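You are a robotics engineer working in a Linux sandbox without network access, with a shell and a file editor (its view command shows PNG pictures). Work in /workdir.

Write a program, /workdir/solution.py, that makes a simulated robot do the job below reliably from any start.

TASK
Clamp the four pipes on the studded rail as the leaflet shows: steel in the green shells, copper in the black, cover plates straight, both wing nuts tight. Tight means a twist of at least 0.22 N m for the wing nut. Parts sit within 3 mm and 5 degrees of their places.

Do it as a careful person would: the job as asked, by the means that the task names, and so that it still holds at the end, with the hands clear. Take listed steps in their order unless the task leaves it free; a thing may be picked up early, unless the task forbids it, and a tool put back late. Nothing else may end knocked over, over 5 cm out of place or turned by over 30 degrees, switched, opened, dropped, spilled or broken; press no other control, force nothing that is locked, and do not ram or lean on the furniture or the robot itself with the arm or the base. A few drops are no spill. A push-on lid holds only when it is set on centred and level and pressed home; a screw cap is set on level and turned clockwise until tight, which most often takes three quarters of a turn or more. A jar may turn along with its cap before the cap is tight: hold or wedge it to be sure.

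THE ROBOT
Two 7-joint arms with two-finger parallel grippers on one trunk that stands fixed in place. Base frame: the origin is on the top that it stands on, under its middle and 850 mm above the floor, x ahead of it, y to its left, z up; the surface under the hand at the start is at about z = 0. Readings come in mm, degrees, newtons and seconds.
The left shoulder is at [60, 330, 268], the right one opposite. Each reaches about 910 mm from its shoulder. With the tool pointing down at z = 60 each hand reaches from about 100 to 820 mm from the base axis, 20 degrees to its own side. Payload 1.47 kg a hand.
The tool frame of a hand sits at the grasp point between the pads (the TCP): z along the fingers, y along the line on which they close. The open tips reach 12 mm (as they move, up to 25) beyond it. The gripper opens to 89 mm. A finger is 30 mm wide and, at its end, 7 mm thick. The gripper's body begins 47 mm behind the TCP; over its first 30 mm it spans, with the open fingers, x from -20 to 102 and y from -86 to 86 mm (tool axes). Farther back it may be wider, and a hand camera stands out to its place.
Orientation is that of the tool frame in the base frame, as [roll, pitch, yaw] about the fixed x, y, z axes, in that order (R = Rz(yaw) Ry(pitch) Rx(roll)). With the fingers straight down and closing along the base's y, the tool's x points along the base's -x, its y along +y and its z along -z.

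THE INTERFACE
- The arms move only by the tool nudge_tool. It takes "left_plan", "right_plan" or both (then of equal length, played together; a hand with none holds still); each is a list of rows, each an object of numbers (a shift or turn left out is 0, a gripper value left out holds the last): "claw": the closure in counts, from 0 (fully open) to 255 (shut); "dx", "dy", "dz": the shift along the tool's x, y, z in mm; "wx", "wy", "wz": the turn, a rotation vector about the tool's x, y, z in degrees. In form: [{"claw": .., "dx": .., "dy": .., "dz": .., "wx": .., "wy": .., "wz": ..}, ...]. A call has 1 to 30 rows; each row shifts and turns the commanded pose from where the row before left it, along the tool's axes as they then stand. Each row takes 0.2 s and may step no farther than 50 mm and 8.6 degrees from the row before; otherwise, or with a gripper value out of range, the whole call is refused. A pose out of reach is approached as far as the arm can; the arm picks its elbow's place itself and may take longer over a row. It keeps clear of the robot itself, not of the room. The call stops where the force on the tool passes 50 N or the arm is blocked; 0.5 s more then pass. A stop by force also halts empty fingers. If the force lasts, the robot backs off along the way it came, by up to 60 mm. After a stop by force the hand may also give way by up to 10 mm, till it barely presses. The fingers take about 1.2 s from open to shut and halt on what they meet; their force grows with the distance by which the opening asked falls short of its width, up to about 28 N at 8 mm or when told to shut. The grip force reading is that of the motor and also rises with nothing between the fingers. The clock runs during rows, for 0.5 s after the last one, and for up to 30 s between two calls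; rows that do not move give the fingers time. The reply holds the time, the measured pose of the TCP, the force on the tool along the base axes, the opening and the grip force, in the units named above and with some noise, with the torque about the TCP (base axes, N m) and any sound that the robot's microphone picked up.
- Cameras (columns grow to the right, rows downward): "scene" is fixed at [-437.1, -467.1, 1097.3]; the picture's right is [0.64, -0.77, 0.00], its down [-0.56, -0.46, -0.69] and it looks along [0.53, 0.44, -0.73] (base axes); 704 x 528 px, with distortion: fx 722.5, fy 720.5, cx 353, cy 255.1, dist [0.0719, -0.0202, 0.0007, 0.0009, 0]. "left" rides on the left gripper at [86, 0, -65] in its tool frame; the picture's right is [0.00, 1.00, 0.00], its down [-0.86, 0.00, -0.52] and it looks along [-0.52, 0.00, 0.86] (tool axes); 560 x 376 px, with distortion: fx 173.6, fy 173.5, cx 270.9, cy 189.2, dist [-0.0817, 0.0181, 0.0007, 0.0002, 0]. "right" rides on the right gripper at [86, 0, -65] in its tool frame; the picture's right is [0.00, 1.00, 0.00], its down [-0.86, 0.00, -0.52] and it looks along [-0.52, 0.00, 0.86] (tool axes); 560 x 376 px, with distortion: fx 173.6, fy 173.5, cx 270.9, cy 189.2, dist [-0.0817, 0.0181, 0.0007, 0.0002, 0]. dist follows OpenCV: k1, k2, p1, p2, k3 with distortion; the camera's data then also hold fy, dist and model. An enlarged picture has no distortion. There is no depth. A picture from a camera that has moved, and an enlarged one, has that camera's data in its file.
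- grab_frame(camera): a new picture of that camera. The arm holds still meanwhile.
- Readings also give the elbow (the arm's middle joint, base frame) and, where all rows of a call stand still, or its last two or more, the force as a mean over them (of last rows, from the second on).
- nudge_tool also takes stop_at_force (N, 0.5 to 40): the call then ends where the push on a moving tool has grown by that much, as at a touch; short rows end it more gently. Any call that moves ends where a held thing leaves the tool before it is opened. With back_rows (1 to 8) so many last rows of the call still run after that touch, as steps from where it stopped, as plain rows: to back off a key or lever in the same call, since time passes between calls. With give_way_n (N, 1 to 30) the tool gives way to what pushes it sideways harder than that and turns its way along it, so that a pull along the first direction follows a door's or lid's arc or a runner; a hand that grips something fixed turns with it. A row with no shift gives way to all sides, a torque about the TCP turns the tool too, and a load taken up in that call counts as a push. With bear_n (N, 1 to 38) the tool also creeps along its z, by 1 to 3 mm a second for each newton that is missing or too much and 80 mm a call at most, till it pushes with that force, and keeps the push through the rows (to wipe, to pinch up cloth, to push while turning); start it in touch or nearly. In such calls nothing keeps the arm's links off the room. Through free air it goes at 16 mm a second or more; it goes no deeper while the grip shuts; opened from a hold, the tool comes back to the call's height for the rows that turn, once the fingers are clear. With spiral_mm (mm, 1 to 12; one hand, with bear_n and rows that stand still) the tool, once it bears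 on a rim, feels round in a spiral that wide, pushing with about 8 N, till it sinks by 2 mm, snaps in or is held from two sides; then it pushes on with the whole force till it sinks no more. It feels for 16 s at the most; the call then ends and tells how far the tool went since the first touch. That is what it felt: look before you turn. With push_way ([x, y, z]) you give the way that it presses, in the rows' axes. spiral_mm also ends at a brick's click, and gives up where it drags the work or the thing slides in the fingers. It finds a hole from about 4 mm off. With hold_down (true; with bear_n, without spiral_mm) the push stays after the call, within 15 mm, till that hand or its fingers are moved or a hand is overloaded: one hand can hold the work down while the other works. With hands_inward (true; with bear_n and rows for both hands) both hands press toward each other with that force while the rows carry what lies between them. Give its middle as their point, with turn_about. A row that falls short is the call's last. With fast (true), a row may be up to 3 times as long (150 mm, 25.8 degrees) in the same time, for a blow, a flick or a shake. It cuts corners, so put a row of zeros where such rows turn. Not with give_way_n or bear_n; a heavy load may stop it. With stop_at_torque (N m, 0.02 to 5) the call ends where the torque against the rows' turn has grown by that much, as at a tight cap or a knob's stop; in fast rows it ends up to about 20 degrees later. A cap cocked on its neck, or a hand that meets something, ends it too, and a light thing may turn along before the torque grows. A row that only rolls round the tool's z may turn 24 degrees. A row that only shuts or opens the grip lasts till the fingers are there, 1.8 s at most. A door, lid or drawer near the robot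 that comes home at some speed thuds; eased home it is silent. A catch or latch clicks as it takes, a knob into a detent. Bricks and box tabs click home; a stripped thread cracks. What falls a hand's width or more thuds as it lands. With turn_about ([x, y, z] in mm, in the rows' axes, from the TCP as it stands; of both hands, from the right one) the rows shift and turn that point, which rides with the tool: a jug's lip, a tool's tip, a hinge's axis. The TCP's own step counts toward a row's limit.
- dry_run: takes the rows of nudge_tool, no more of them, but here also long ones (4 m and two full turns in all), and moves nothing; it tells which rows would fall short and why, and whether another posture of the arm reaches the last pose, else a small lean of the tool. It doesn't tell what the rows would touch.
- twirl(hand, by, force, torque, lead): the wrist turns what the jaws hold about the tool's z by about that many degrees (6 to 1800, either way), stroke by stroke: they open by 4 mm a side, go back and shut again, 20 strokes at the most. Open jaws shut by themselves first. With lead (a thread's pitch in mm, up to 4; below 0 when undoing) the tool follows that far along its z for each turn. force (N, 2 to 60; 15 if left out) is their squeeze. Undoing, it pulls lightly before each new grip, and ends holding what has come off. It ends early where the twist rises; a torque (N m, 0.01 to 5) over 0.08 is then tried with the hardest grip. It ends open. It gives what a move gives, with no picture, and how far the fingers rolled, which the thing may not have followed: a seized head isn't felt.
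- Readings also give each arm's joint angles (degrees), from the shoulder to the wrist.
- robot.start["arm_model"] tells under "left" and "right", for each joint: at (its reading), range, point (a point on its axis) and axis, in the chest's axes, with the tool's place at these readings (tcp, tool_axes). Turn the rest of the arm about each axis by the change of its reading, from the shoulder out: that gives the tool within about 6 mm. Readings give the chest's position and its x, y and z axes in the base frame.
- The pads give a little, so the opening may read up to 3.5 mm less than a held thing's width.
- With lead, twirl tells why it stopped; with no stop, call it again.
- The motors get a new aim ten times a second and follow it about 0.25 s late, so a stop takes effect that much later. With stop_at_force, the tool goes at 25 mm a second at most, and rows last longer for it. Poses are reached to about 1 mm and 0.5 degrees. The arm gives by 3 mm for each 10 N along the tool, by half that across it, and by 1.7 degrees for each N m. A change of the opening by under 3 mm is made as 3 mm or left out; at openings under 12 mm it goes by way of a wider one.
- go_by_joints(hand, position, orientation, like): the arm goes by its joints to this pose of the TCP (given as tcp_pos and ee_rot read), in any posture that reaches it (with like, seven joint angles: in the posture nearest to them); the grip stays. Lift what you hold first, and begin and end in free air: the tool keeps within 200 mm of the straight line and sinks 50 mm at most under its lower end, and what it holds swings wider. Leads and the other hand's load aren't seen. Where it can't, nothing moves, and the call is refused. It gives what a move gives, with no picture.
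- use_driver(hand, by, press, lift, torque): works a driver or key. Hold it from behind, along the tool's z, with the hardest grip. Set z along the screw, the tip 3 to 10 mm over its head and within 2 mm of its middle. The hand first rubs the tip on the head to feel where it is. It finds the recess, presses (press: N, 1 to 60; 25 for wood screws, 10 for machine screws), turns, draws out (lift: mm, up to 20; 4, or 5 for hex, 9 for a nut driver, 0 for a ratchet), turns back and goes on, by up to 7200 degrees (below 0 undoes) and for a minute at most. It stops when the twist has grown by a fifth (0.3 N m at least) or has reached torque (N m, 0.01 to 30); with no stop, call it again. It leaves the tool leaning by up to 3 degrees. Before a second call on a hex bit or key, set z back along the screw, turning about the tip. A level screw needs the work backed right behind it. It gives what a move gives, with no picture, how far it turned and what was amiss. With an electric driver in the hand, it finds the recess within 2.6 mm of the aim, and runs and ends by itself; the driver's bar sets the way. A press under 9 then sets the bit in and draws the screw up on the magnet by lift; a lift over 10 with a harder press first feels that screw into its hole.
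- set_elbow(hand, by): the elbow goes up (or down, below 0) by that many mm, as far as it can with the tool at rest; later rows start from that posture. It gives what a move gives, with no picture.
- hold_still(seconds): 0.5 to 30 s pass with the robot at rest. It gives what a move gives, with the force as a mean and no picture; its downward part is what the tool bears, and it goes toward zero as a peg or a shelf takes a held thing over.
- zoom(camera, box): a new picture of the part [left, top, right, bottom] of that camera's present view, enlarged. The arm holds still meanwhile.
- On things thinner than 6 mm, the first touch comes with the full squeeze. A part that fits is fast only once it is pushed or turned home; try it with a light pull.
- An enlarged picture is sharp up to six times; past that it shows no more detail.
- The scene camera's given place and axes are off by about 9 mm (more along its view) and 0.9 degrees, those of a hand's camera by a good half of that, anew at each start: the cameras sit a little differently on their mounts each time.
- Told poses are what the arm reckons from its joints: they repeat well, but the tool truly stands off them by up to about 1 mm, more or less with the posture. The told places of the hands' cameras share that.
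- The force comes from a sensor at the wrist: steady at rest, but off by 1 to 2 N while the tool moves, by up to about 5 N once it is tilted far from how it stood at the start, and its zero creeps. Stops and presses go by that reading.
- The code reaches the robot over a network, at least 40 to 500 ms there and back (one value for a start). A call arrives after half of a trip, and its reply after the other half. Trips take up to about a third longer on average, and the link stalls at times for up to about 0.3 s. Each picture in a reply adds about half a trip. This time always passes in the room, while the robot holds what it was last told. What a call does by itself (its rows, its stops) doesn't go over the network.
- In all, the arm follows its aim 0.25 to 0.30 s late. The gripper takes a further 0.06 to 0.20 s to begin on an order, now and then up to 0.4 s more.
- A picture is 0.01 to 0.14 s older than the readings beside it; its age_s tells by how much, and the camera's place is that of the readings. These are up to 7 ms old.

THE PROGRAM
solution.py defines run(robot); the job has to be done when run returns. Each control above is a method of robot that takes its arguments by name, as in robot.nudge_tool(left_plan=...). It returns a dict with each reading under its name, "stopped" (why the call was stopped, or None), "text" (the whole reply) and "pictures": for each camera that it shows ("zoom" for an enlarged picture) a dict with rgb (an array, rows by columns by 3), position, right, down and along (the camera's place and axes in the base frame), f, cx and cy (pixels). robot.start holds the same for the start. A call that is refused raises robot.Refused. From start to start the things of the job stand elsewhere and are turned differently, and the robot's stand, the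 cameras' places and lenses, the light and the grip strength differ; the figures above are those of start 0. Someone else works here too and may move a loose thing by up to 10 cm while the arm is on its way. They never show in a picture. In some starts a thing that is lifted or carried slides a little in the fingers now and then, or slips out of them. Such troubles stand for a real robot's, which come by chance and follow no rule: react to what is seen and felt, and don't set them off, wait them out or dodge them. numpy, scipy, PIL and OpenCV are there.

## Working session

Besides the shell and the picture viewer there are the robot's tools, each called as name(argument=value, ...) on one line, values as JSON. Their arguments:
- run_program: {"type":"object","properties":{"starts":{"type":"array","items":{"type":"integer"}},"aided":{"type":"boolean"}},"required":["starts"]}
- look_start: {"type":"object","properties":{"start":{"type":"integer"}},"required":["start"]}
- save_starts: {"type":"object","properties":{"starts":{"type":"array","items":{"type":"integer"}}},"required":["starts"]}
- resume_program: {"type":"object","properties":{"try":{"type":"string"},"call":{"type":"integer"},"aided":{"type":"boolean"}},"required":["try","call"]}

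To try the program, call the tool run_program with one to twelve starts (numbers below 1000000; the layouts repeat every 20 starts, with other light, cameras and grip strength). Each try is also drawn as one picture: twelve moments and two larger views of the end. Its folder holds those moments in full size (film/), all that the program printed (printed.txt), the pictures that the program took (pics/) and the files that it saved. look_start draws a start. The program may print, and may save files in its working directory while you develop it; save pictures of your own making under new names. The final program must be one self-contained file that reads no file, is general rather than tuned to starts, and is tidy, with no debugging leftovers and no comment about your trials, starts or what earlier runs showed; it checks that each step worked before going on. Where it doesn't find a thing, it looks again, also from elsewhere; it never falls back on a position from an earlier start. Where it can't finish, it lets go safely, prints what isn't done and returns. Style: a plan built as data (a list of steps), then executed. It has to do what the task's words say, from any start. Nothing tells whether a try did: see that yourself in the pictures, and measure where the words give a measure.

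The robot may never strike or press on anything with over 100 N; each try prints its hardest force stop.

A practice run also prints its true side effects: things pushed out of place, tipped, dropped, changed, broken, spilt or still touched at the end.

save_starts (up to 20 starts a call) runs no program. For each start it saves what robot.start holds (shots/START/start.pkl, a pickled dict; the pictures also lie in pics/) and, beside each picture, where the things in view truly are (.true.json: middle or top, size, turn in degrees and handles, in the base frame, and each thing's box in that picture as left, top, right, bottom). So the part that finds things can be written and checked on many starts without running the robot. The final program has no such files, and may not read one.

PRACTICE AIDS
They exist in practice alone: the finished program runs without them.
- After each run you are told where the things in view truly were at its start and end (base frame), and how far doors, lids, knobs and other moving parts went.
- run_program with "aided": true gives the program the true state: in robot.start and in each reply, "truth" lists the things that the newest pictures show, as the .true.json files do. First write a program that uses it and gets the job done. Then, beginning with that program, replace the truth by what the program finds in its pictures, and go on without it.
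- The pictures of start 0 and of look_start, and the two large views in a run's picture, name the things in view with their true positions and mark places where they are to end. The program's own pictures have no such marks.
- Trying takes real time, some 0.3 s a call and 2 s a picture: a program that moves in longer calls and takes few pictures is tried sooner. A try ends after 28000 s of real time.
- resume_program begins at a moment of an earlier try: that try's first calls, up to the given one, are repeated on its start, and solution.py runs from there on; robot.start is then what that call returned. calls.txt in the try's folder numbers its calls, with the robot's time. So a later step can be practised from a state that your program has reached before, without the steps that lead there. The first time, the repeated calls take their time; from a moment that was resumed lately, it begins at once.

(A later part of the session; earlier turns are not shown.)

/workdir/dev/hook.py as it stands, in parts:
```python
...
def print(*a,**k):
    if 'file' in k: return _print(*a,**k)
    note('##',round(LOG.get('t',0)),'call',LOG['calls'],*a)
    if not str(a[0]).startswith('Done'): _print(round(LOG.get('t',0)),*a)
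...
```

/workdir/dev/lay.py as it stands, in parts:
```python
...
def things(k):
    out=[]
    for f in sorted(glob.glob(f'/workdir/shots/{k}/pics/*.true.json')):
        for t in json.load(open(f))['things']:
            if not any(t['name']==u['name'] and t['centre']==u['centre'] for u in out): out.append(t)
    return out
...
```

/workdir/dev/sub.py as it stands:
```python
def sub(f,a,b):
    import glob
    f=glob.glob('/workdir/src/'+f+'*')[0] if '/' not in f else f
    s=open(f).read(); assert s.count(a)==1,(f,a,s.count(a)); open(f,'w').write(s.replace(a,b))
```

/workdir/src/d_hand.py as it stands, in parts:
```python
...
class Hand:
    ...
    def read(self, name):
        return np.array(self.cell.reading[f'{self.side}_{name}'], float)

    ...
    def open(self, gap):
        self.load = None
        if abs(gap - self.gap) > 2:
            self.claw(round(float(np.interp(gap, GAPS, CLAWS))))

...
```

```bash
cd /workdir && cat src/g_handle.py src/h_job.py
```

```text
# ---------------------------------------------------------------- taking and putting

def look_at(hand, part, margin):
    return snap(hand, apply(part.pose, part.kind.shape.corners), margin)


def nearest_twin(kind, pose, like):
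    return min((pose @ twin for twin in kind.twins), key=lambda twin: apart(twin, like)[1])


def fit_on_rail(cell, view, part, pose):
    """The fit of a part near a level pose on the rail."""
    kind, solids = part.kind, [solid for other in cell.parts if other is not part for solid in other.solids()]
    if kind.cap_tint:
        return fit_pipe(view, kind, pose, solids, 20, 1.5)
    fits = [fit_part([view], kind, pose @ turn(z=yaw), solids, [2, 2, 0.01, 0.01, 0.01, 5], [3, 2, 1.2, 0.8, 0.6]) for yaw in (0, 9, -9)]
    return max(fits, key=lambda fit: fit.evidence)


def remeasure(cell, hand, part, radius):
    """Measures a part anew from where the hand is; it is lost if it does not show within the radius."""
    kind, view = part.kind, look_at(hand, part, radius + 8)
    if part.pose[2, 3] > SEAT:
        fit = fit_on_rail(cell, view, part, part.pose)
    else:
        fit = identify(cell, [view], kind, part.pose[:3, 3], radius, part.pose, part)
    if fit.quality < kind.least:
        cell.lose(part)
        raise Trouble(f'the {kind.name} is not where it was')
    part.pose = nearest_twin(kind, fit.pose, part.pose)


def grasp(hand, part, grip):
    """Goes in along the fingers and shuts them on the part."""
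    tool, opening = part.pose @ grip.pose, hand.gap
    short, narrow = (1.5, max(grip.width - 3.7, 1.5)) if grip.final else (5, 3)      # any hold will do to lay a nut elsewhere
    hand.approach(tool @ shift(z=-30))
    if not hand.feel(tool, 5) or apart(hand.pose, tool)[0] < short:
        hand.shut()
        if narrow < hand.gap < grip.width + short + 0.5:
            x, _, z, _, pitch, _ = untwist(inverse(hand.pose) @ tool)
            hand.load, hand.load_pose = part, twist([x, 0, z, 0, pitch, 0]) @ inverse(grip.pose)
            return
        hand.open(opening)
    hand.retreat(tool @ shift(z=-HOVER))
    raise Trouble(f'the fingers did not get hold of the {part.kind.name}')


def seen_in_hand(hand):
    """The load's pose in the tool's frame, as the camera shows it."""
    part, pose = hand.load, hand.pose @ hand.load_pose
    if part.kind.cap_tint:
        return hand.load_pose
    view = snap(hand, apply(pose, part.kind.shape.corners), 12)
    fit = fit_part([view], part.kind, pose, [], [3, 0.3, 2, 0.5, 5, 1], [4, 3, 2, 1.2, 0.8, 0.6], hand.pose)
    return inverse(hand.pose) @ fit.pose


def take(cell, part, carry):
    hand, grip, planned = carry.hand, carry.grip, part.pose
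    hand.open(carry.opening)
    hand.travel(way_in(planned @ grip.pose), carry.taking)
    remeasure(cell, hand, part, 12)
    if max(apart(planned, part.pose)) > 9 or finger_room(cell.solids(part), (part.pose @ grip.pose)[None], [hand.gap, grip.width])[0] < -0.5:
        raise Trouble(f'the {part.kind.name} needs another grip')
    grasp(hand, part, grip)
    hand.load_origin, hand.load_seen = part.pose, seen_in_hand(hand)
    hand.retreat(shift(z=headroom(part.kind, part.pose)) @ hand.aim)


def bring(hand, goal, like):
    """Carries the load to above a goal, and allows for its sliding in the fingers on the way."""
    kind = hand.load.kind
    hand.travel(way_down(kind, goal, inverse(hand.load_pose)), like)
    seen = seen_in_hand(hand)
    distance, degrees = apart(hand.load_seen, seen)
    if distance > 1 or degrees > 1.5:
        hand.load_pose, hand.load_seen = seen @ inverse(hand.load_seen) @ hand.load_pose, seen


def lower(hand, goal, start=12.0):
    """Lets the load down to a goal until it touches; a nut stays just short of that, or it may spring out."""
    tool = goal @ inverse(hand.load_pose)
    hand.approach(shift(z=start) @ tool)
    hand.feel(shift(z=0.5 if hand.load.kind is NUT else -2.5) @ tool, 3, 2)


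def release(hand):
    """Opens a little, and draws back to where the camera sees the part."""
    rise, start = headroom(hand.load.kind, hand.load.pose), hand.aim
    hand.open(openings(hand.gap)[1])
    if start[2, 2] > -0.99:
        hand.retreat(start @ shift(z=-30))
    hand.retreat(shift(z=start[2, 3] + rise - hand.aim[2, 3]) @ hand.aim)


def put_down(cell, hand, goal, like=PARKED):
    """Sets the load on the bench."""
    part = hand.load
    bring(hand, goal, like)
    lower(hand, goal)
    release(hand)
    part.pose = goal
    remeasure(cell, hand, part, 20)


def rake_out(cell, part, rake):
    """Pushes a part to where it can be taken."""
    hand, poker, planned = rake.hand, rake.poker, part.pose
    if poker.pipe:
        take(cell, poker.pipe, poker.fetch)
        hand.travel(rake.poses()[:1], rake.posture)
    else:
        hand.open(30)
        hand.travel(rake.poses()[:1], rake.posture)
        remeasure(cell, hand, part, 12)
        if apart(planned, part.pose)[0] > 4:
            raise Trouble(f'the {part.kind.name} needs another push')
        hand.shut()
    hand.approach(rake.pose(back=20))
    if not hand.feel(rake.pose(), 4, 3):
        hand.feel(rake.pose(1), 6)
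        part.pose = shift(*hand.pose[:3, 3] - rake.start[:3, 3]) @ part.pose
        hand.retreat(shift(*-3 * unit(rake.way)) @ hand.aim)
    hand.retreat(hand.aim @ shift(*-poker.hover * poker.end[:3, 2]))
    if poker.pipe:
        cell.lose(part)
        put_down(cell, hand, hand.load_origin, poker.fetch.taking)
    else:
        hand.open(50)
        remeasure(cell, hand, part, 25)


# ---------------------------------------------------------------- mounting

PITCH, SNUG, TIGHT = 1.25, 0.13, 0.37       # the thread's pitch, and torques in N m


def above(hand, goal):
    """How high the load is above its goal."""
    return (hand.pose @ hand.load_pose)[2, 3] - goal[2, 3]


def pecks(hand, goal):
    """Sets the load on the stud's tip, at its goal and then round it; yields how far the stud goes into its hole."""
    rim = STUD_TIP - goal[2, 3] + hand.load.kind.shape.half[2]
    for x, y in [(0, 0), *arc(0, 0, 1.6, count=7), *arc(0, 0, 3.2, count=13)]:
        hand.glide(shift(x, y, rim + 4) @ goal @ inverse(hand.load_pose))
        hand.press(4, [{}] * 13, give_way_n=1.5)
        yield rim - above(hand, goal)
        hand.retreat(shift(z=rim + 4 - above(hand, goal)) @ hand.aim)


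def measure_mounted(cell, hand, part):
    """The poses of a part and of the rail, as one view shows both."""
    points = apply(part.pose, part.kind.shape.corners)
    if part.kind.cap_tint:
        points = np.vstack([part.pose[:3, 3], points[(points - part.pose[:3, 3]) @ hand.pose[:3, 0] > 0]])
    view = snap(hand, points, 25)
    fit = fit_on_rail(cell, view, part, part.pose)
    if fit.quality < 0.6 * part.kind.least:
        raise Trouble(f'the {part.kind.name} does not show in its place')
    return fit.pose, fit_rail(cell, [view], hand.bias @ cell.rail, [2, 2, 0.01, 0.01, 0.01, 1], [4, 3, 2, 1.2, 0.8, 0.6]).pose


def make_sure(cell, hand, part, grip, place):
    """Checks that a part sits in its place, and sets it right if it does not."""
    for _ in range(4):
        pose, rail = measure_mounted(cell, hand, part)
        distance, degrees = apart(rail, hand.bias @ cell.rail)
        if distance > 1.8 or degrees > 1:
            find_rail(cell, hand)
            rail = hand.bias @ cell.rail
        part.pose, goal = pose, nearest_twin(part.kind, rail @ place, pose)
        distance, degrees = apart(part.pose, goal)
        if distance < (2 if part.kind.cap_tint else 3) and degrees < 2.5:
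            part.pose, part.placed = cell.rail @ place, True
            return
        hand.open(openings(grip.width)[1])
        hand.travel(way_in(part.pose @ grip.pose), hand.joints)
        grasp(hand, part, grip)
        hand.glide(shift(z=1.5) @ hand.aim)
        lower(hand, goal, 1.5)
        release(hand)
        part.pose = goal
    raise Trouble(f'the {part.kind.name} does not stay in its place')


def lay_on(cell, carry, place):
    """Mounts the shell, pipe or plate that is held, giving way to whatever guides it."""
    hand, goal = carry.hand, carry.goal
    part = hand.load
    if part.kind.cap_tint:
        hand.approach(shift(z=12) @ goal @ inverse(hand.load_pose))
        hand.press(6, [{}] * 13, give_way_n=1.5)
    elif any(depth > 4 for depth in pecks(hand, goal)):
        for _ in range(3):
            if (height := above(hand, goal)) > 2.5:
                hand.press(4, [{}] * min(30, 5 + int(height / 1.5)), give_way_n=1.5)
    if not -3 < above(hand, goal) < (9 if part.kind.cap_tint else 5):
        raise Misfit(f'the {part.kind.name} did not come to its seat')
    aside = part.pose[:2, 3] - goal[:2, 3]
    release(hand)
    part.pose = shift(*aside) @ goal
    make_sure(cell, hand, part, carry.grip, place)


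def start_thread(hand, goal):
    """Turns the nut onto its stud until it holds a light pull, and gives its pose then."""
    nut = hand.load
    for depth in pecks(hand, goal):
        if depth < 1:
            continue
        first, down = nut.pose, -UP @ hand.aim[:3, :3]
        hand.press(5, [row(spin=7.5 * down)] * 24, give_way_n=1.5, turn_about=hand.load_pose[:3, 3].tolist())
        last = nut.pose
        hand.press(3, [{}] * 5, UP, give_way_n=1.5)
        if above(hand, last) < 2.5:
            return shift(*(first + last)[:2, 3] / 2 - goal[:2, 3], last[2, 3] - goal[2, 3]) @ goal @ turn(z=180)
        hand.nudge([row(spin=-7.5 * down)] * 24)
    raise Misfit('the thread did not take')


def screw_on(cell, carry, place):
    """Mounts the nut that is held, half a turn at a time, and tightens it."""
    hand, nut, grip = carry.hand, carry.hand.load, carry.grip.pose
    nut.pose, nut.placed = start_thread(hand, carry.goal), True
    turned, torque = 180.0, 0.0
    while torque < TIGHT:
        if turned > 172:
            hand.open(50)
            hand.nudge([{'wz': -22.5}] * 8)
            nut.pose, turned, idle, snug = nut.pose @ turn(z=180), turned - 180, hand.read('wrist_torque')[2], torque > SNUG / 2
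            hand.glide(shift(z=1) @ nut.pose @ grip)
            hand.shut()
        start = hand.pose
        if snug:
            hand.nudge([{'wz': 2.5}] * 2 + [{}] * 2)
        else:
            snug = hand.nudge([{'wz': 12, 'dz': PITCH / 30}] * 15, stop_at_torque=SNUG)
        degrees = (untwist(inverse(start) @ hand.pose)[5] + 90) % 360 - 90
        nut.pose, turned = nut.pose @ twist([0, 0, -PITCH * degrees / 360, 0, 0, -degrees]), turned + degrees
        torque = hand.read('wrist_torque')[2] - idle
        if nut.pose[2, 3] < carry.goal[2, 3] - 3:
            raise Trouble('the wing nut does not get tight')
    hand.open(50)
    hand.retreat(shift(z=HOVER) @ hand.aim)
    if nut.pose[2, 3] > carry.goal[2, 3] + 3:
        raise Trouble('the wing nut jams above its seat')

# ---------------------------------------------------------------- the job

@dataclass
class Step:
    words: str
    kind: Kind
    place: np.ndarray       # in the rail's frame
    mount: object = lay_on

    def goals(self, cell):
        turns = [turn(z=yaw) for yaw in range(0, 360, 45)] if self.kind is NUT else self.kind.twins
        return [cell.rail @ self.place @ twin for twin in turns]


def choose_part(cell, step):
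    """The part that is easiest to bring to a step's place, and the carry or push that comes next for it."""
    kind, goals = step.kind, step.goals(cell)
    if cell.count(kind) < kind.count:
        survey(cell, [kind], cell.last_seen.get(kind))
    parts = sorted((part for part in cell.parts if part.kind is kind and not part.placed),
                   key=lambda part: (part.pose[2, 3] < SEAT, round(overturn(part.pose, goals) / 45), part.pose[1, 3]))
    parts = [part for part in parts if overturn(part.pose, goals) < overturn(parts[0].pose, goals) + 100]
    for part in parts:
        if carry := plan_carry(cell, part, goals):
            return part, carry
    for part in parts:
        if part.pose[2, 3] < SEAT and (rake := plan_rake(cell, part)):
            return part, rake
    for part in parts:
        cell.lose(part)
    raise Trouble(f'no {kind.name} can be taken' if parts else f'no {kind.name} is to be found')


def let_go(cell, hand):
    """Puts what a hand holds back where it came from, else on a free spot, else on whatever is under it."""
    part, origin = hand.load, hand.load_origin
    elsewhere = [laid(part.kind, shift(*spot - origin[:3, 3]) @ origin, BOARD_TOP) for spot in free_spots(cell, part)]
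    hand.retreat(shift(z=headroom(part.kind, part.pose)) @ hand.aim)
    for goal in [origin] * int(origin[2, 3] < SEAT) + elsewhere:
        if hand.load:
            with contextlib.suppress(Trouble):
                put_down(cell, hand, goal)
    if hand.load:
        any(hand.feel(shift(z=-100) @ hand.aim) for _ in range(5))
        release(hand)
        cell.lose(part)


def recover(cell):
    """Empties the hands and brings them into the clear."""
    for hand in cell.hands:
        with contextlib.suppress(Trouble):
            if hand.load:
                let_go(cell, hand)
            if finger_room(cell.solids(), hand.pose[None], [hand.gap])[0] < 10:
                hand.open(max(hand.gap, 20))
                hand.retreat(hand.aim @ shift(z=-LIFT))


def carry_out(cell, step, attempts=14):
    done = sum(part.placed for part in cell.parts)
    for _ in range(attempts):
        try:
            part, move = choose_part(cell, step)
            if isinstance(move, Rake):
                rake_out(cell, part, move)
            else:
                part.shunned.append(move.grip)
                take(cell, part, move)
                if move.final:
                    move.goal = move.hand.bias @ move.goal
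                    bring(move.hand, move.goal, move.setting)
                    return step.mount(cell, move, step.place)
                put_down(cell, move.hand, move.goal, move.setting)
            part.shunned.clear()
        except Trouble as trouble:
            print(f'{step.words}: {trouble}')
            recover(cell)
            if sum(part.placed for part in cell.parts) > done:
                raise
            if isinstance(trouble, Misfit):
                find_rail(cell, move.hand)
    raise Trouble('every attempt failed')


STUDS, FLIPPED, ALONG_RAIL = (('left', STUD_Y), ('right', -STUD_Y)), turn(x=180), turn(z=90)
PLAN = [
    *[Step(f'green shell, grooves up, on the {stud} stud', GREEN, shift(0, y, 125)) for stud, y in STUDS],
    *[Step(f'{which} steel pipe', STEEL, shift(x, 0, 134.1) @ ALONG_RAIL) for which, x in (('far', 24), ('near', -24))],
    *[Step(f'green shell, grooves down, on the {stud} stud', GREEN, shift(0, y, 143.1) @ FLIPPED) for stud, y in STUDS],
    *[Step(f'black shell, grooves up, on the {stud} stud', BLACK, shift(0, y, 159.2)) for stud, y in STUDS],
    *[Step(f'{which} copper pipe', COPPER, shift(x, 0, 166.4) @ ALONG_RAIL) for which, x in (('far', 20), ('near', -20))],
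    *[Step(f'black shell, grooves down, on the {stud} stud', BLACK, shift(0, y, 173.7) @ FLIPPED) for stud, y in STUDS],
    *[Step(f'cover plate on the {stud} stud', PLATE, shift(0, y, 183.3)) for stud, y in STUDS],
    *[Step(f'wing nut tight on the {stud} stud', NUT, shift(0, y, 196.3), screw_on) for stud, y in STUDS],
]


def run(robot):
    cell, to_do = Cell(robot), list(PLAN)
    try:
        get_ready(cell)
        while to_do:
            carry_out(cell, to_do[0])
            print(f'Done: {to_do.pop(0).words}')
    except Trouble as trouble:
        print(f'Stopped: {trouble}. Not done: {"; ".join(step.words for step in to_do)}.')
    for hand in cell.hands:
        with contextlib.suppress(Trouble):
            hand.park()
```

```bash
cd /workdir && cat dev/hook.py dev/blind.py dev/fake.py dev/dryall.sh dev/off.py dev/sub.py dev/sl.sh dev/near.py dev/load.py dev/embed.py
```

```text
# ======== development hooks
import pickle, time, inspect
np.set_printoptions(precision=2,suppress=True,linewidth=170)
LOG={'n':0,'label':'','truth':None,'calls':0}
_view_init=View.__init__
def _saving_init(self,picture,hand):
    _view_init(self,picture,hand)
    fr=inspect.stack(0)[2]; L=fr.frame.f_locals; cell=hand.cell
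    if fr.function.startswith('<') or fr.function=='look_at': fr=inspect.stack(0)[3]; L=fr.frame.f_locals
    kind=L.get('kind') or getattr(L.get('part'),'kind',None)
    LOG['n']+=1; self.name='v%03d_%s%s'%(LOG['n'],fr.function.replace('_',''),'-'+hand.side[0]+('-'+kind.name.split()[0] if kind and fr.function!='survey' else ''))
    extra={k:L[k] for k in('point','radius','spot') if k in L}
    if 'part' in L and L['part'] in cell.parts: extra['part']=cell.parts.index(L['part'])
    pickle.dump(dict(png=cv2.imencode('.png',self.rgb)[1].tobytes(),f=self.focal,cx=self.centre[0],cy=self.centre[1],tool=self.tool,gap=self.gap,side=hand.side,camera=hand.camera,truth=LOG['truth'],extra=extra,rail=cell.rail,board=cell.board,robot=cell.robot_solids(),call=LOG['calls'],joints=[h.joints for h in cell.hands],parts=[(p.kind.name,p.pose,p.placed) for p in cell.parts],load=(hand.load.kind.name,hand.load_pose) if hand.load else None),open(self.name+'.pkl','wb'))
View.__init__=_saving_init
_call=Cell.call
def _logging_call(self,control,**a):
    LOG['calls']+=1
    try: r=_call(self,control,**a)
    except Refusal as e: note('REFUSED',e,a,[h.joints for h in self.hands]); raise
    if r.get('truth') is not None: LOG['truth']=r['truth']
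    return r
Cell.call=_logging_call
def note(*a): print(*a,file=open('log.txt','a'))
def things_of(t): return t['things'] if isinstance(t,dict) else t
_print=print
def print(*a,**k):
    if 'file' in k: return _print(*a,**k)
    note('##',round(LOG.get('t',0)),'call',LOG['calls'],*a)
    if not str(a[0]).startswith('Done'): _print(round(LOG.get('t',0)),*a)
def truth_near(kind,p):
    ts=[t for t in things_of(LOG['truth'] or []) if t['name'].split()[0]==kind.name.split()[0]]
    if not ts: return 'no truth'
    t=min(ts,key=lambda t:np.linalg.norm(np.array(t['centre'])-p)); return 'err %s (yaw %s tilt %s)'%((p-np.array(t['centre'])).round(1),t['yaw'],t['tilt'])
def yaw_of(P): return round(float(np.degrees(np.arctan2(P[1,0],P[0,0]))),1)
def wrap(name,after=None,before=None):
    f=globals()[name]
    def g(*a,**k):
        if before: before(*a,**k)
        r=f(*a,**k)
        if after: after(r,*a,**k)
        return r
    globals()[name]=g
def state(cell):
    ix=lambda p: cell.parts.index(p) if p else None
    return dict(board=cell.board,rail=cell.rail,parts=[(p.kind.name,p.pose,p.placed) for p in cell.parts],hands=[(h.camera,h.aim,ix(h.load),h.load_pose,h.load_origin,h.load_seen) for h in cell.hands],bias=[h.bias for h in cell.hands],reading={k:v for k,v in cell.reading.items() if k not in('pictures','truth')},start={k:(v if k!='pictures' else {c:{**p,'rgb':p['rgb'].shape} for c,p in v.items()}) for k,v in cell.robot.start.items() if k!='truth'},calls=LOG['calls'])
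def save_state(cell,name): pickle.dump(state(cell),open('s%03d_%s.pkl'%(LOG['calls'],name),'wb'))
def f1(x): return np.round(x,1)
wrap('identify',lambda f,cell,views,kind,point,*a,**k: note('  identify',[v.name for v in views],(point-cell.board[:3,3]).round(),'->',f1(f.pose[:3,3]-cell.board[:3,3]),'yaw',yaw_of(f.pose),'up',f.pose[2,:3],'q %.2f'%f.quality,truth_near(kind,f.pose[:3,3])))
wrap('fit_on_rail',lambda f,cell,view,part,pose: note('  on rail',view.name,f1(untwist(inverse(pose)@f.pose)),'q %.2f'%f.quality,truth_near(part.kind,f.pose[:3,3])))
wrap('fit_rail',lambda f,cell,views,*a: note('  rail',[v.name for v in views],f1(f.pose[:3,3]),yaw_of(f.pose),'q %.2f'%f.quality))
wrap('take',None,lambda cell,part,c: note(' take',LOG['calls'],part.kind.name,f1(part.pose[:3,3]-cell.board[:3,3]),c.hand.side,'FINAL' if c.final else 'stage','w %.1f o %.0f'%(c.grip.width,c.opening),'at',f1(c.grip.pose[:3,3]+c.grip.pose[:3,2]*finger_reach(c.grip.width)),'lean %.0f -> %.0f'%(angle((part.pose@c.grip.pose)[:3,2],-UP),angle((c.goal@c.grip.pose)[:3,2],-UP)),'goal',f1(c.goal[:3,3]-cell.board[:3,3]),'tip %.0f'%angle(c.goal[:3,2],UP)))
wrap('grasp',lambda r,hand,part,grip: note('  gap',hand.gap,'force',hand.read('force'),f1(untwist(hand.load_pose@grip.pose))))
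wrap('seen_in_hand',lambda r,hand: note('  in hand',LOG['n'],f1(untwist(r@inverse(hand.load_pose))[3:]),f1(r[:3,3]-hand.load_pose[:3,3]),'gap',hand.gap,truth_near(hand.load.kind,(hand.pose@hand.load_pose)[:3,3])))
wrap('release',None,lambda hand: note('  release at',f1(untwist(inverse(hand.cell.rail)@hand.load.pose)[:3]),hand.read('force')))
wrap('choose_part',None,lambda cell,step: save_state(cell,'choose'))
_move=Hand.move
def _noting_move(self,control,**a):
    p,t=self.pose,self.cell.reading['time_s']
    try: return _move(self,control,**a)
    finally:
        r=self.cell.reading; LOG['t']=r['time_s']
        _print(LOG['calls'],round(r['time_s']),self.side[0],control[:5],*[k[:6] for k in a if k in('bear_n','spiral_mm','stop_at_force','stop_at_torque')],self.joints.round(),f1(self.pose[:3,3]),self.gap,self.read('force'),self.read('wrist_torque')[2],(r['stopped'] or '')[:150],file=open('moves.txt','a'))
        if r['stopped'] or 'bear_n' in a or 'stop_at_torque' in a or a.get(self.side+'_plan',[{}])[0]=={'wz':2.5}: note('    move',LOG['calls'],{k:v for k,v in a.items() if k in('bear_n','spiral_mm','stop_at_force','stop_at_torque')},f1(self.pose[:3,3]-p[:3,3]),'turn %.0f gap %.0f'%(untwist(inverse(p)@self.pose)[5],self.gap),'F',self.read('force'),'T',self.read('wrist_torque'),'%.1fs'%(r['time_s']-t),(r['stopped'] or '')[:70])
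Hand.move=_noting_move
wrap('rake_out',lambda r,cell,part,d: note('  raked to',f1(part.pose[:3,3]-cell.board[:3,3])),lambda cell,part,d: note(' rake',LOG['calls'],part.kind.name,f1(part.pose[:3,3]-cell.board[:3,3]),d.hand.side,'by',d.way.round(),'tool z',d.start[:3,2],'y',d.start[:3,1],'end',f1((d.start@d.poker.end)[:3,3]-cell.board[:3,3]),(d.start@d.poker.end)[:3,2],'PIPE' if d.poker.pipe else ''))
wrap('calibrate',lambda r,hand: note('  camera',hand.side,f1(untwist(inverse(CAMERA)@hand.camera))))
def restore_state(robot,S,fresh=True):
    """A cell in a saved state; the readings are the robot's if fresh."""
    now=robot.start; st=dict(S['start']); st['pictures']={c:{**p,'rgb':np.zeros(p['rgb'],np.uint8)} for c,p in st['pictures'].items()}
    robot.start=st; cell=Cell(robot); cell.reading=now if fresh and 'left_tcp_pos' in now else S['reading']
    kinds={k.name:k for k in(GREEN,BLACK,STEEL,COPPER,PLATE,NUT)}
    cell.board,cell.rail=S['board'],S['rail']; cell.parts=[Part(kinds[n],P,pl) for n,P,pl in S['parts']]
    for h,(h.camera,h.aim,i,h.load_pose,h.load_origin,h.load_seen) in zip(cell.hands,S['hands']): h.load=None if i is None else cell.parts[i]
    for h,b in zip(cell.hands,S.get('bias',[])): h.bias=b
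    LOG['calls']=S['calls']; return cell
# perception replaced by the model, for checking the logic and the ways offline
class _V:
    def __init__(s,hand): s.hand=hand; s.name='-'
def snap(hand,points,margin): return _V(hand)
def get_ready(cell):
    ts=things_of(cell.robot.start['truth']); cell.board=cell.rail=truth_rail(ts); cell.parts=[truth_part(t,cell.rail) for t in ts]
def identify(cell,views,kind,point,radius,guess=None,without=None):
    if kind is NUT and 1<angle(guess[:3,2],UP)<35: guess=laid(kind,guess@aligning(UP,guess[2,:3]),12)
    return Fit(1,1,guess)
def fit_on_rail(cell,view,part,pose): return Fit(1,1,pose)
def fit_rail(cell,views,rail,*a): return Fit(1,1,rail)
def seen_in_hand(hand): return hand.load_pose
def feed_over_stud(hand,goal): hand.glide(goal@inverse(hand.load_pose))
_g=grasp
def grasp(hand,part,grip): LOG['width']=grip.width; _g(hand,part,grip)
def _nut(cell,carry,place):
    h=carry.hand; p=h.load; h.glide(carry.goal@inverse(h.load_pose)); release(h); p.pose=carry.goal; p.placed=True
for _s in PLAN[-2:]: _s.mount=_nut
_co=carry_out
def carry_out(cell,step):
    try: _co(cell,step,6)
    except Trouble as e:
        survey(cell,[]); p=min((p for p in cell.parts if p.kind is step.kind and not p.placed),key=lambda p:overturn(p.pose,step.goals(cell))); print('FAILED',step.words,p.pose[:3,3]-cell.rail[:3,3]); p.pose=step.goals(cell)[0]; p.placed=True
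def sink(hand,goal,distance): hand.glide(goal@inverse(hand.load_pose))
_lo=lay_on
def lay_on2(cell,carry,place):
    h=carry.hand; p=h.load; h.glide(carry.goal@inverse(h.load_pose)); release(h); p.pose=carry.goal; p.placed=True
for _s in PLAN: _s.mount=lay_on2
def survey(cell,kinds,near=None): cell.parts+=LOG.pop('lost',[])
def _lose(cell,p): cell.parts.remove(p); LOG.setdefault('lost',[]).append(p)
Cell.lose=_lose
_do=rake_out
def rake_out(cell,part,d):
    LOG['width']=0; _do(cell,part,d); print('rake',part.kind.name,d.way.round())
    if cell.ground(part.pose[:3,3])==0:
        ups=[(r@t)[2,:3] for r in part.kind.rests for t in part.kind.twins]; up=min(ups,key=lambda u:angle(u,part.pose[2,:3])); part.pose=laid(part.kind,part.pose@aligning(up,part.pose[2,:3]),0)
import lay
class Fake:
    class Refused(Exception): pass
    def __init__(s,k):
        s.start=pickle.load(open(f'/workdir/shots/{k}/start.pkl','rb')); s.start['truth']=lay.things(k); s.r={k:v for k,v in s.start.items() if k not in('pictures','truth')}
        s.ch={h:Chain(s.start['arm_model'][h],shift(*s.start['chest position']),h=='left') for h in('left','right')}; s.n=0; s.verbose=False
    def set(s,h,q):
        T=s.ch[h].tool(q); s.r=dict(s.r); s.r[h+'_joint angles']=list(q); s.r[h+'_tcp_pos']=list(T[:3,3]); s.r[h+'_ee_rot']=list(Rotation.from_matrix(T[:3,:3]).as_euler('xyz',degrees=True)); s.r['stopped']=None; s.r['text']=''
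        return s.r
    def go_by_joints(s,hand,position,orientation,like):
        s.r['time_s']+=1+np.abs(np.array(like)-s.r[hand+'_joint angles']).max()/45
        if s.verbose: print('   go',hand,np.round(position),np.round(like))
        return s.set(hand,like)
    def nudge_tool(s,left_plan=None,right_plan=None,**o):
        h='left' if left_plan else 'right'; q=np.array(s.r[h+'_joint angles']); T=s.ch[h].tool(q)
        for r in left_plan or right_plan:
            T=T@twist([r.get(k,0) for k in('dx','dy','dz','wx','wy','wz')]); q=s.ch[h].solve(T,[q])[0][0]
            if 'claw' in r: s.r[h+'_finger_gap']=float(np.interp(r['claw'],CLAWS[::-1],GAPS[::-1])) if r['claw']<255 else LOG.get('width',0)
        return s.set(h,q)
    def zoom(s,camera,box): return dict(pictures=dict(zoom=dict(rgb=np.zeros((375,560,3),np.uint8),f=500,cx=280,cy=187)))

def restore(v,k):
    """A cell on the stand-in in the state of a saved view."""
    robot=Fake(k); cell=Cell(robot); cell.board,cell.rail,cell.parts=v.cell.board,v.cell.rail,v.cell.parts
    for i,h in enumerate(cell.hands):
        if 'joints' in v.d: q=v.d['joints'][i]
        else:
            B=np.array([p[:3,3] for p,_ in v.d['robot'][20*i:20*i+20]])
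            if h.side==v.hand.side:
                Q,ok=h.chain.solve(v.tool,USUAL_POSTURE+50*np.random.default_rng(1).normal(0,1,(1500,7))); Q=Q[ok&(h.chain.slack(Q)>0)]
                e=np.abs(h.chain.balls(Q)[0][:,:20]-B).max((1,2)); q=Q[e.argmin()]
            else: q=PARKED
        cell.reading=robot.set(h.side,q); h.aim=h.pose
    return robot,cell
def why(h,q):
    c,r=h.balls(np.array([q]),h.body()); link=np.r_[h.chain.ball_link,np.full(len(h.body()),7)]; m,far,near=link>1,link>4,link<3
    oc,orr=h.other.balls(h.other.joints[None],h.other.body())
    return 'bench %.0f other %.0f mast %.0f self %.0f slack %.0f'%((distance_to_boxes(c[:,m],h.cell.solids())-r[m]).min(),distance_between_balls(c,r,oc[0],orr)[0],distance_between_balls(c[:,m],r[m],MAST_BALLS[:,:3],MAST_BALLS[:,3])[0],distance_between_balls(c[:,far],r[far],c[:,near],r[near])[0],h.chain.slack(q))
def offline(f,k=0):
    S=pickle.load(open(f,'rb')); robot=Fake(k); cell=restore_state(robot,S,False); robot.r=dict(S['reading']); return cell
#!/bin/bash
# dry run on the given layouts, two at a time
cd /workdir
one(){ DRY=/tmp/dry$1 timeout 1500 python3 dev/dry.py $1 hook.py blind.py > /tmp/dry_$1.txt 2>&1; }
export -f one
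printf '%s\n' "$@" | xargs -P2 -I{} bash -c 'one {}'
for k in "$@"; do echo "== $k: $(grep -c ' take ' /tmp/dry$k/log.txt) takes"; awk '{$1="";print}' /tmp/dry_$k.txt | uniq -c | cut -c1-170; done
exec(open('/workdir/dev/load.py').read()); exec(open('/workdir/dev/fake.py').read()); LOG={}
_h=open('/workdir/dev/hook.py').read(); exec(_h[_h.index('def restore_state'):])
def sub(f,a,b):
    import glob
    f=glob.glob('/workdir/src/'+f+'*')[0] if '/' not in f else f
    s=open(f).read(); assert s.count(a)==1,(f,a,s.count(a)); open(f,'w').write(s.replace(a,b))
# sl.sh run from-regex [lines]
awk -v r="$2" '$0~r{p=1} p' /workdir/runs/$1/log.txt | grep -v "release at" | sed 's/identify \[.v\([0-9]*\)_\([a-z]\)[^]]*\] \[[^]]*\]/v\1\2/; s/stopped in row/row/; s/(.* hand): the force.*//; s/{.stop_at_force.: \(.\)}/f\1/; s/ T \[[^]]*\]//; s/  */ /g; s/\[ /[/g; s/\. / /g' | cut -c1-150 | head -${3:-40}
exec(open('/workdir/dev/off.py').read())
import re
def near(run,call,n=3):
    st=max((f for f in glob.glob(run+'/s*_choose.pkl') if int(f.split('/')[-1][1:4])<=call)); cell=offline(st,int(run.split('start')[-1])%20)
    l=[l for l in open(run+'/moves.txt') if int(l.split()[0])==call][0]; m=re.findall(r'\[([^]]*)\]',l); q=np.array(m[0].split(),float); p=np.array(m[1].split(),float); gap=float(l.split(']')[2].split()[0])
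    h=cell.hands[l.split()[2]=='l']; T=h.chain.tool(q); body=gripper_balls(gap); c,r=h.balls(q[None],body); c=c[0]+p-T[:3,3]
    print(run[-8:],call,'tcp',p-cell.board[:3,3],'x',T[:3,0],'y',T[:3,1],'z',T[:3,2],'gap',gap,'q',q)
    out=[]
    for P,half in cell.solids():
        d=distance_to_boxes(c,[(P,half)])-r; d[:7]=99; i=d.argmin(); out.append((d[i],i,P[:3,3]-cell.board[:3,3],half))
    for d,i,P,half in sorted(out,key=lambda e:e[0])[:n]: print('   %.1f'%d,'arm %d'%i if i<25 else body[i-25].round(),'at',(c[i]-cell.board[:3,3]).round(),'solid',P.round(),half.round())
if __name__=='__main__':
    for a in sys.argv[1:]: r,c=a.split(':'); near('/workdir/runs/'+r,int(c),4)
import sys,glob,pickle,time,json,os
os.environ['OMP_NUM_THREADS']=os.environ['OPENBLAS_NUM_THREADS']='1'
sys.path.insert(0,'/workdir/dev')
for f in sorted(glob.glob('/workdir/src/*.py')): exec(compile(open(f).read(),f,'exec'))
np.set_printoptions(precision=2,suppress=True,linewidth=170); cv2.setNumThreads(1)
exec(open('/workdir/dev/truth.py').read())
import lay
BYNAME={k.name:k for k in KINDS.values()}
class FakeCell(Cell):
    def __init__(s,d):
        s.rail,s.board,s.hands,s.d=d['rail'],d.get('board',d['rail']),[],d
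        s.parts=[Part(BYNAME[n],P,pl) for n,P,pl in d['parts']]
    def robot_solids(s): return s.d.get('robot',[])
class FakeHand: pass
def loadview(f):
    d=pickle.load(open(f,'rb')); h=FakeHand(); h.side,h.camera,h.pose,h.gap,h.cell=d['side'],d['camera'],d['tool'],d['gap'],FakeCell(d)
    h.load,h.load_pose=(Part(BYNAME[d['load'][0]],np.eye(4)),d['load'][1]) if d.get('load') else (None,None)
    v=View(dict(rgb=cv2.imdecode(np.frombuffer(d['png'],np.uint8),1),f=d['f'],cx=d['cx'],cy=d['cy']),h); v.d=d; v.cell=h.cell; v.x=d['extra']; v.name=f.split('/')[-1][:-4]; v.file=f
    return v
def views(run,pat): return [loadview(f) for f in sorted(glob.glob(run+'/v*'+pat+'*.pkl'))]
def truths(run):
    k=int(run.rstrip('/').split('start')[-1])%20; ts=lay.things(k); rail=truth_rail(ts); return rail,[truth_part(t,rail) for t in ts]
def montage(ims,cols,scale=1,f='/workdir/v/a.png',names=None):
    ims=[cv2.resize(np.ascontiguousarray(i),None,fx=scale,fy=scale,interpolation=cv2.INTER_AREA) for i in ims]
    h=max(i.shape[0] for i in ims); w=max(i.shape[1] for i in ims); rows=(len(ims)+cols-1)//cols
    m=np.zeros((h*rows,w*cols,3),np.uint8)
    for k,i in enumerate(ims):
        if i.ndim==2: i=np.dstack([i]*3)
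        i=np.ascontiguousarray(i.astype(np.uint8))
        if names: cv2.putText(i,names[k],(3,11),0,.4,(255,0,0),1)
        m[k//cols*h:k//cols*h+i.shape[0],k%cols*w:k%cols*w+i.shape[1]]=i
    cv2.imwrite(f,m[...,::-1])
def overlay(v,items,k=1,colour=(255,0,255),im=None):
    im=cv2.resize(v.rgb,None,fx=k,fy=k,interpolation=cv2.INTER_CUBIC) if im is None else im
    for it in items:
        o=it if isinstance(it,Outline) else Outline(v,it[0],inverse(v.camera)@it[1],v.fingers())
        for p,r in zip(o.pixels,o.rim):
            p=(p+.5)*k-.5
            if 0<=p[0]<im.shape[1]-1 and 0<=p[1]<im.shape[0]-1: cv2.circle(im,(int(round(p[0])),int(round(p[1]))),1,colour if r else (0,255,255),-1)
    return im
import sys,base64,zlib
print("import base64,zlib\nSTATE=pickle.loads(zlib.decompress(base64.b64decode(%r)))"%base64.b64encode(zlib.compress(open(sys.argv[1],'rb').read())).decode())
```

```bash
cd /workdir && cat dev/dry.py && python3 - <<'E'
exec(open('dev/sub.py').read())
sub('/workdir/dev/blind.py',"print('rake',part.kind.name,d.way.round())","print('rake',part.kind.name,d.way.round(),'PIPE' if d.poker.pipe else '')")
E
time bash dev/dryall.sh 13 19
```

```text
# run a dev script on the kinematic stand-in: dry.py layout files...
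import sys,os
exec(open('/workdir/dev/load.py').read()); exec(open('/workdir/dev/fake.py').read())
import shutil; D=os.environ.get('DRY','/tmp/dry'); shutil.rmtree(D,ignore_errors=True); os.makedirs(D); os.chdir(D)
LOG={'n':0,'label':'','truth':lay.things(int(sys.argv[1])),'calls':0}
for f in sys.argv[2:]: exec(compile(open('/workdir/dev/'+f).read(),f,'exec'))
run(Fake(int(sys.argv[1])))
== 13: 18 takes
      6  black shell, grooves up, on the right stud: no black shell can be taken
      1  FAILED black shell, grooves up, on the right stud [ 265. -254. 19.25]
== 19: 19 takes
      1  rake black shell [ 15. -26. 0.]
      1  rake black shell [-21. 21. 0.]
      1  rake black shell [-15. 26. 0.]
real	1m43.618s
user	2m54.360s
sys	0m1.724s
```

```bash
cd /workdir && (time bash dev/dryall.sh 16 9) 2>&1 | tail -30; grep -E " take | rake" /tmp/dry16/log.txt | cut -c1-200; cat dev/lay.py; python3 - <<'E'
import sys; sys.path.insert(0,'dev')
import lay
for t in lay.things(13): print(t['name'],t['centre'],t['yaw'],t['tilt'])
E
```

```text
== 16: 20 takes
      1  rake black shell [ -8. -29. 0.] PIPE
      1  rake black shell [ -0. -120. 0.] PIPE
      1  rake black shell [-104. -60. 0.]
      1  black shell, grooves up, on the right stud: the right arm finds no free way
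      6  wing nut tight on the right stud: no wing nut can be taken
      1  FAILED wing nut tight on the right stud [ 282. -241. 20.]
== 9: 20 takes
      1  rake wing nut [-85. -85. 0.]

real	1m13.133s
user	1m49.925s
sys	0m2.031s
 take 0 green shell [ -45. -250.   21.] right FINAL w 30.0 o 46 at [0.  0.  2.1] lean 0 -> 0 goal [  0.   62.5 125. ] tip 0
 take 15 green shell [  35. -163.   21.] right FINAL w 30.0 o 46 at [0.  0.  2.1] lean 0 -> 0 goal [  0.  -62.5 125. ] tip 0
 take 27 steel pipe [ 55.  245.   32.5] left FINAL w 25.0 o 41 at [ 0.   0.  -5.8] lean 0 -> 0 goal [ 24.    0.  134.1] tip 0
 take 46 steel pipe [ 55.  301.   32.5] left FINAL w 25.0 o 41 at [-1.   0.  -3.7] lean 15 -> 15 goal [-24.    0.  134.1] tip 0
 take 59 green shell [ -45. -390.   21.] left FINAL w 30.0 o 46 at [-0.   0.   0.2] lean 0 -> 0 goal [  0.   62.5 143.1] tip 180
 take 70 green shell [ -45. -320.   21.] left FINAL w 30.0 o 46 at [-0.   0.   0.2] lean 0 -> 0 goal [  0.  -62.5 143.1] tip 180
 take 81 black shell [ 242.  -376.    19.2] right FINAL w 30.0 o 46 at [ 0.  0. -2.] lean 0 -> 0 goal [  0.   62.5 159.2] tip 0
 rake 95 black shell [ 80.  -35.   19.2] left by [ -8. -29.   0.] tool z [-0.09  0.87 -0.49] y [0.98 0.17 0.13] end [89.8 12.9 16.2] [ 0.16 -0.23 -0.96] PIPE
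 take 95 copper pipe [ 55. 354.  29.] left stage w 18.0 o 34 at [30.1  0.  -3.8] lean 15 -> 15 goal [ 55. 354.  29.] tip 0
  raked to [ 72.2 -64.   19.2]
## 104 call 118 rake black shell [ -8. -29.   0.] PIPE
 rake 118 black shell [ 72.2 -64.   19.2] left by [  -0. -120.    0.] tool z [ 0.23  0.88 -0.42] y [ 0.94 -0.31 -0.12] end [ 70.7 -17.1  16. ] [-0.17 -0.13 -0.98] PIPE
 take 118 copper pipe [ 55. 354.  29.] left stage w 18.0 o 34 at [30.1  0.  -3.8] lean 15 -> 15 goal [ 55. 354.  29.] tip 0
  raked to [  72.2 -184.    19.2]
## 119 call 140 rake black shell [  -0. -120.    0.] PIPE
 rake 140 black shell [  72.2 -184.    19.2] right by [-104.  -60.    0.] tool z [ 0.81  0.23 -0.55] y [-0.   -0.92 -0.39] end [ 112.6 -139.1   28.1] [ 0.81  0.23 -0.55] 
  raked to [ -31.7 -244.    19.2]
## 132 call 153 rake black shell [-104.  -60.    0.] 
 take 153 black shell [ -31.7 -244.    19.2] left FINAL w 30.0 o 46 at [ 0.  0. -2.] lean 0 -> 0 goal [  0.  -62.5 159.2] tip 0
 take 154 black shell [ -31.7 -244.    19.2] left FINAL w 30.0 o 46 at [ 0.  0. -2.] lean 0 -> 0 goal [  0.  -62.5 159.2] tip 0
 take 169 copper pipe [ 55. 354.  29.] left FINAL w 18.0 o 34 at [ 0.   0.  -5.8] lean 0 -> 0 goal [ 20.    0.  166.4] tip 0
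 take 181 copper pipe [ 55. 404.  29.] left FINAL w 18.0 o 34 at [ 0.   0.  -5.8] lean 0 -> 0 goal [-20.    0.  166.4] tip 0
 take 193 black shell [  56.  -390.    19.2] left FINAL w 68.0 o 84 at [0. 0. 2.] lean 0 -> 0 goal [  0.   62.5 173.7] tip 180
 take 204 black shell [  56.  -320.    19.2] right FINAL w 68.0 o 84 at [0. 0. 2.] lean 0 -> 0 goal [  0.  -62.5 173.7] tip 180
 take 216 cover plate [ 155.  -330.    23.5] right FINAL w 30.0 o 46 at [ 0.   0.  -2.4] lean 0 -> 0 goal [  0.   62.5 183.3] tip 0
 take 228 cover plate [ 155.  -265.    23.5] right FINAL w 66.0 o 82 at [ 0.  -0.   0.2] lean 10 -> 10 goal [  0.  -62.5 183.3] tip 0
 take 243 wing nut [  63. -432.    9.] right stage w 10.5 o 18 at [10.7  6.4 -5.2] lean 18 -> 15 goal [  30. -310.   20.] tip 90
 take 258 wing nut [  30. -310.   20.] right stage w 40.8 o 57 at [-0.  -7.3 11.5] lean 0 -> 64 goal [  30.  -310.    24.9] tip 26
 take 278 wing nut [  30.  -310.    22.5] left FINAL w 3.8 o 20 at [0.  0.  0.8] lean 0 -> 0 goal [  0.   62.5 196.3] tip 0
import json,glob,numpy as np
def things(k):
    out=[]
    for f in sorted(glob.glob(f'/workdir/shots/{k}/pics/*.true.json')):
        for t in json.load(open(f))['things']:
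            if not any(t['name']==u['name'] and t['centre']==u['centre'] for u in out): out.append(t)
    return out
def rail(ts):
    p=max([t['centre'] for t in ts if t['name']=='cover plate'],key=lambda c:c[1]); return np.array([p[0]-155,p[1]+265,0])
if __name__=='__main__':
  for k in range(20):
    ts=things(k); r=rail(ts)
    print(k,len(ts),r[:2],' '.join('%s(%d,%d,%d|%d,%d|%d..%d)'%(t['name'][0],*(np.array(t['centre'])-r),t['yaw'],t['tilt'],*t['foot_top_z']) for t in ts if t['name'][0] in 'gbw' and t['tilt']!=180))
green clamp shell [278.0, -32.0, 21.0] 85.0 0
green clamp shell [240.0, -150.0, 21.0] -90.0 0
green clamp shell [240.0, -220.0, 21.0] -90.0 180
green clamp shell [240.0, -290.0, 21.0] -90.0 180
steel pipe [340.0, 345.0, 32.0] 0.0 0
steel pipe [340.0, 401.0, 32.0] 0.0 0
black clamp shell [341.0, -80.0, 19.0] -90.0 0
black clamp shell [550.0, -154.0, 19.0] 11.0 0
black clamp shell [341.0, -220.0, 19.0] -90.0 180
black clamp shell [341.0, -290.0, 19.0] -90.0 180
copper pipe [340.0, 454.0, 29.0] 0.0 0
copper pipe [340.0, 504.0, 29.0] 0.0 0
cover plate [440.0, -165.0, 24.0] -90.0 0
cover plate [440.0, -230.0, 24.0] -90.0 0
wing nut [541.0, -294.0, 20.0] -117.0 90
wing nut [471.0, -345.0, 7.0] 44.0 119
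```

```bash
cd /workdir && ls shots/13 shots/13/pics; python3 dev/lay.py | cut -c1-260
```

```text
shots/13:
pics
start.pkl

shots/13/pics:
000_left.json
000_left.png
000_left.true.json
000_right.json
000_right.png
000_right.true.json
000_scene.json
000_scene.png
000_scene.true.json
0 16 [235. 250.] g(22,-168,21|23,0|12..30) g(-129,-205,9|-2,0|0..18) b(-117,-75,16|-87,15|0..32) b(56,-250,19|-90,0|12..27) w(268,-322,20|8,90|12..28) w(192,-435,10|98,87|-6..26)
1 16 [235. 150.] g(-118,20,18|-42,14|0..36) g(-45,-250,21|-90,0|12..30) b(56,-180,19|-90,0|12..27) b(77,-245,19|-17,0|12..27) w(250,-286,20|23,90|12..28) w(133,-436,9|-138,80|-8..26)
2 16 [235. 250.] g(-126,-28,17|-91,11|0..34) g(9,-160,21|-63,0|12..30) b(-121,-186,15|-92,14|0..31) b(-92,-130,19|-93,0|12..27) w(230,-435,10|100,86|-6..26) w(253,-301,20|3,90|6..34)
3 16 [235. 150.] g(-114,26,19|-118,14|0..38) g(-114,-253,19|110,14|0..38) b(56,-180,19|-90,0|12..27) b(251,-268,19|-13,0|12..27) w(169,-438,9|146,83|-7..25) w(261,-415,20|60,90|12..28)
4 16 [235. 150.] g(-129,-143,9|-1,0|0..18) g(-31,-208,21|-153,0|12..30) b(57,-158,19|-168,0|12..27) b(56,-250,19|-90,0|12..27) w(259,-421,20|-20,90|12..28) w(153,-380,20|17,90|12..28)
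5 16 [285. 100.] g(-110,71,20|-112,15|0..40) g(-45,-250,21|-90,0|12..30) b(-85,-83,19|-13,0|12..27) b(27,-163,19|-159,0|12..27) w(186,-389,20|-175,90|12..28) w(245,-239,20|-33,90|12..28)
6 16 [285. 200.] g(-115,37,19|108,13|0..38) g(-27,-198,21|173,0|12..30) b(56,-180,19|-90,0|12..27) b(138,-433,17|-55,19|0..34) w(256,-416,20|-61,90|6..34) w(267,-356,20|152,90|6..34)
7 16 [285.  50.] g(-116,-154,18|-47,14|0..37) g(-45,-250,21|-90,0|12..30) b(261,-295,19|19,0|12..27) b(-114,-10,17|-77,16|0..34) w(33,-264,20|49,90|12..28) w(219,-226,20|178,90|12..28)
8 16 [235. 250.] g(-122,-407,9|-179,0|0..18) g(-45,-250,21|-90,0|12..30) b(25,-175,19|77,0|12..27) b(-89,-164,19|-103,0|12..27) w(240,-396,20|-61,90|12..28) w(50,-256,20|-115,90|12..28)
9 16 [285. 100.] g(-118,-98,15|0,29|0..30) g(-84,-225,21|-70,0|12..30) b(34,-163,19|-36,0|12..27) b(237,-239,19|58,0|12..27) w(33,-245,20|18,90|6..34) w(280,-332,20|88,90|6..34)
10 16 [285. 150.] g(-57,-216,21|-14,0|12..30) g(-102,-110,21|30,0|12..30) b(-128,32,7|-177,0|0..15) b(121,-406,19|180,0|12..27) w(-23,-439,8|47,90|-6..22) w(260,-354,20|143,90|12..28)
11 16 [235. 150.] g(-89,-173,21|143,0|12..30) g(-100,-73,21|8,0|12..30) b(56,-180,19|-90,0|12..27) b(148,-420,19|16,0|12..27) w(245,-284,20|-141,90|12..28) w(-120,-301,8|-56,90|0..16)
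12 16 [285.  50.] g(-45,-180,21|-90,0|12..30) g(-128,-280,9|177,0|0..18) b(-49,-246,19|-87,0|12..27) b(220,-437,16|-176,15|0..32) w(262,-286,20|-99,90|12..28) w(269,-368,20|116,90|12..28)
13 16 [285. 100.] g(-7,-132,21|85,0|12..30) g(-45,-250,21|-90,0|12..30) b(56,-180,19|-90,0|12..27) b(265,-254,19|11,0|12..27) w(256,-394,20|-117,90|12..28) w(186,-445,7|44,119|-5..19)
14 16 [235. 250.] g(-33,-214,21|-31,0|12..30) g(-121,-164,9|180,0|0..18) b(56,-180,19|-90,0|12..27) b(-113,-31,17|148,19|0..34) w(247,-313,20|-14,90|6..34) w(48,-254,20|144,90|6..34)
15 16 [285. 100.] g(245,-290,21|-155,0|12..30) g(-45,-250,21|-90,0|12..30) b(-111,-95,18|-111,17|0..36) b(21,-149,19|110,0|12..27) w(198,-436,10|-92,89|-6..25) w(241,-377,20|148,90|12..28)
16 16 [235. 150.] g(35,-163,21|-40,0|12..30) g(-45,-250,21|-90,0|12..30) b(80,-35,19|-1,0|12..27) b(242,-376,19|-37,0|12..27) w(63,-432,9|-166,79|-8..27) w(282,-241,20|-117,90|12..28)
17 16 [285. 150.] g(-58,-143,21|76,0|12..30) g(-122,-73,18|-88,12|0..35) b(264,-415,19|103,0|12..27) b(59,-198,19|-102,0|12..27) w(89,-434,9|-174,82|-7..26) w(50,-155,20|179,90|12..28)
18 16 [285. 100.] g(53,-160,21|-139,0|12..30) g(-45,-250,21|-90,0|12..30) b(-96,38,19|-26,0|12..27) b(240,-434,17|171,16|0..34) w(248,-248,20|18,90|12..28) w(125,-421,20|-127,90|12..28)
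19 16 [235. 150.] g(-103,-142,21|-102,0|12..30) g(-88,-238,21|59,0|12..30) b(-86,46,19|-14,0|12..27) b(256,-236,19|108,0|12..27) w(38,-251,20|52,90|12..28) w(275,-307,20|82,90|12..28)
```

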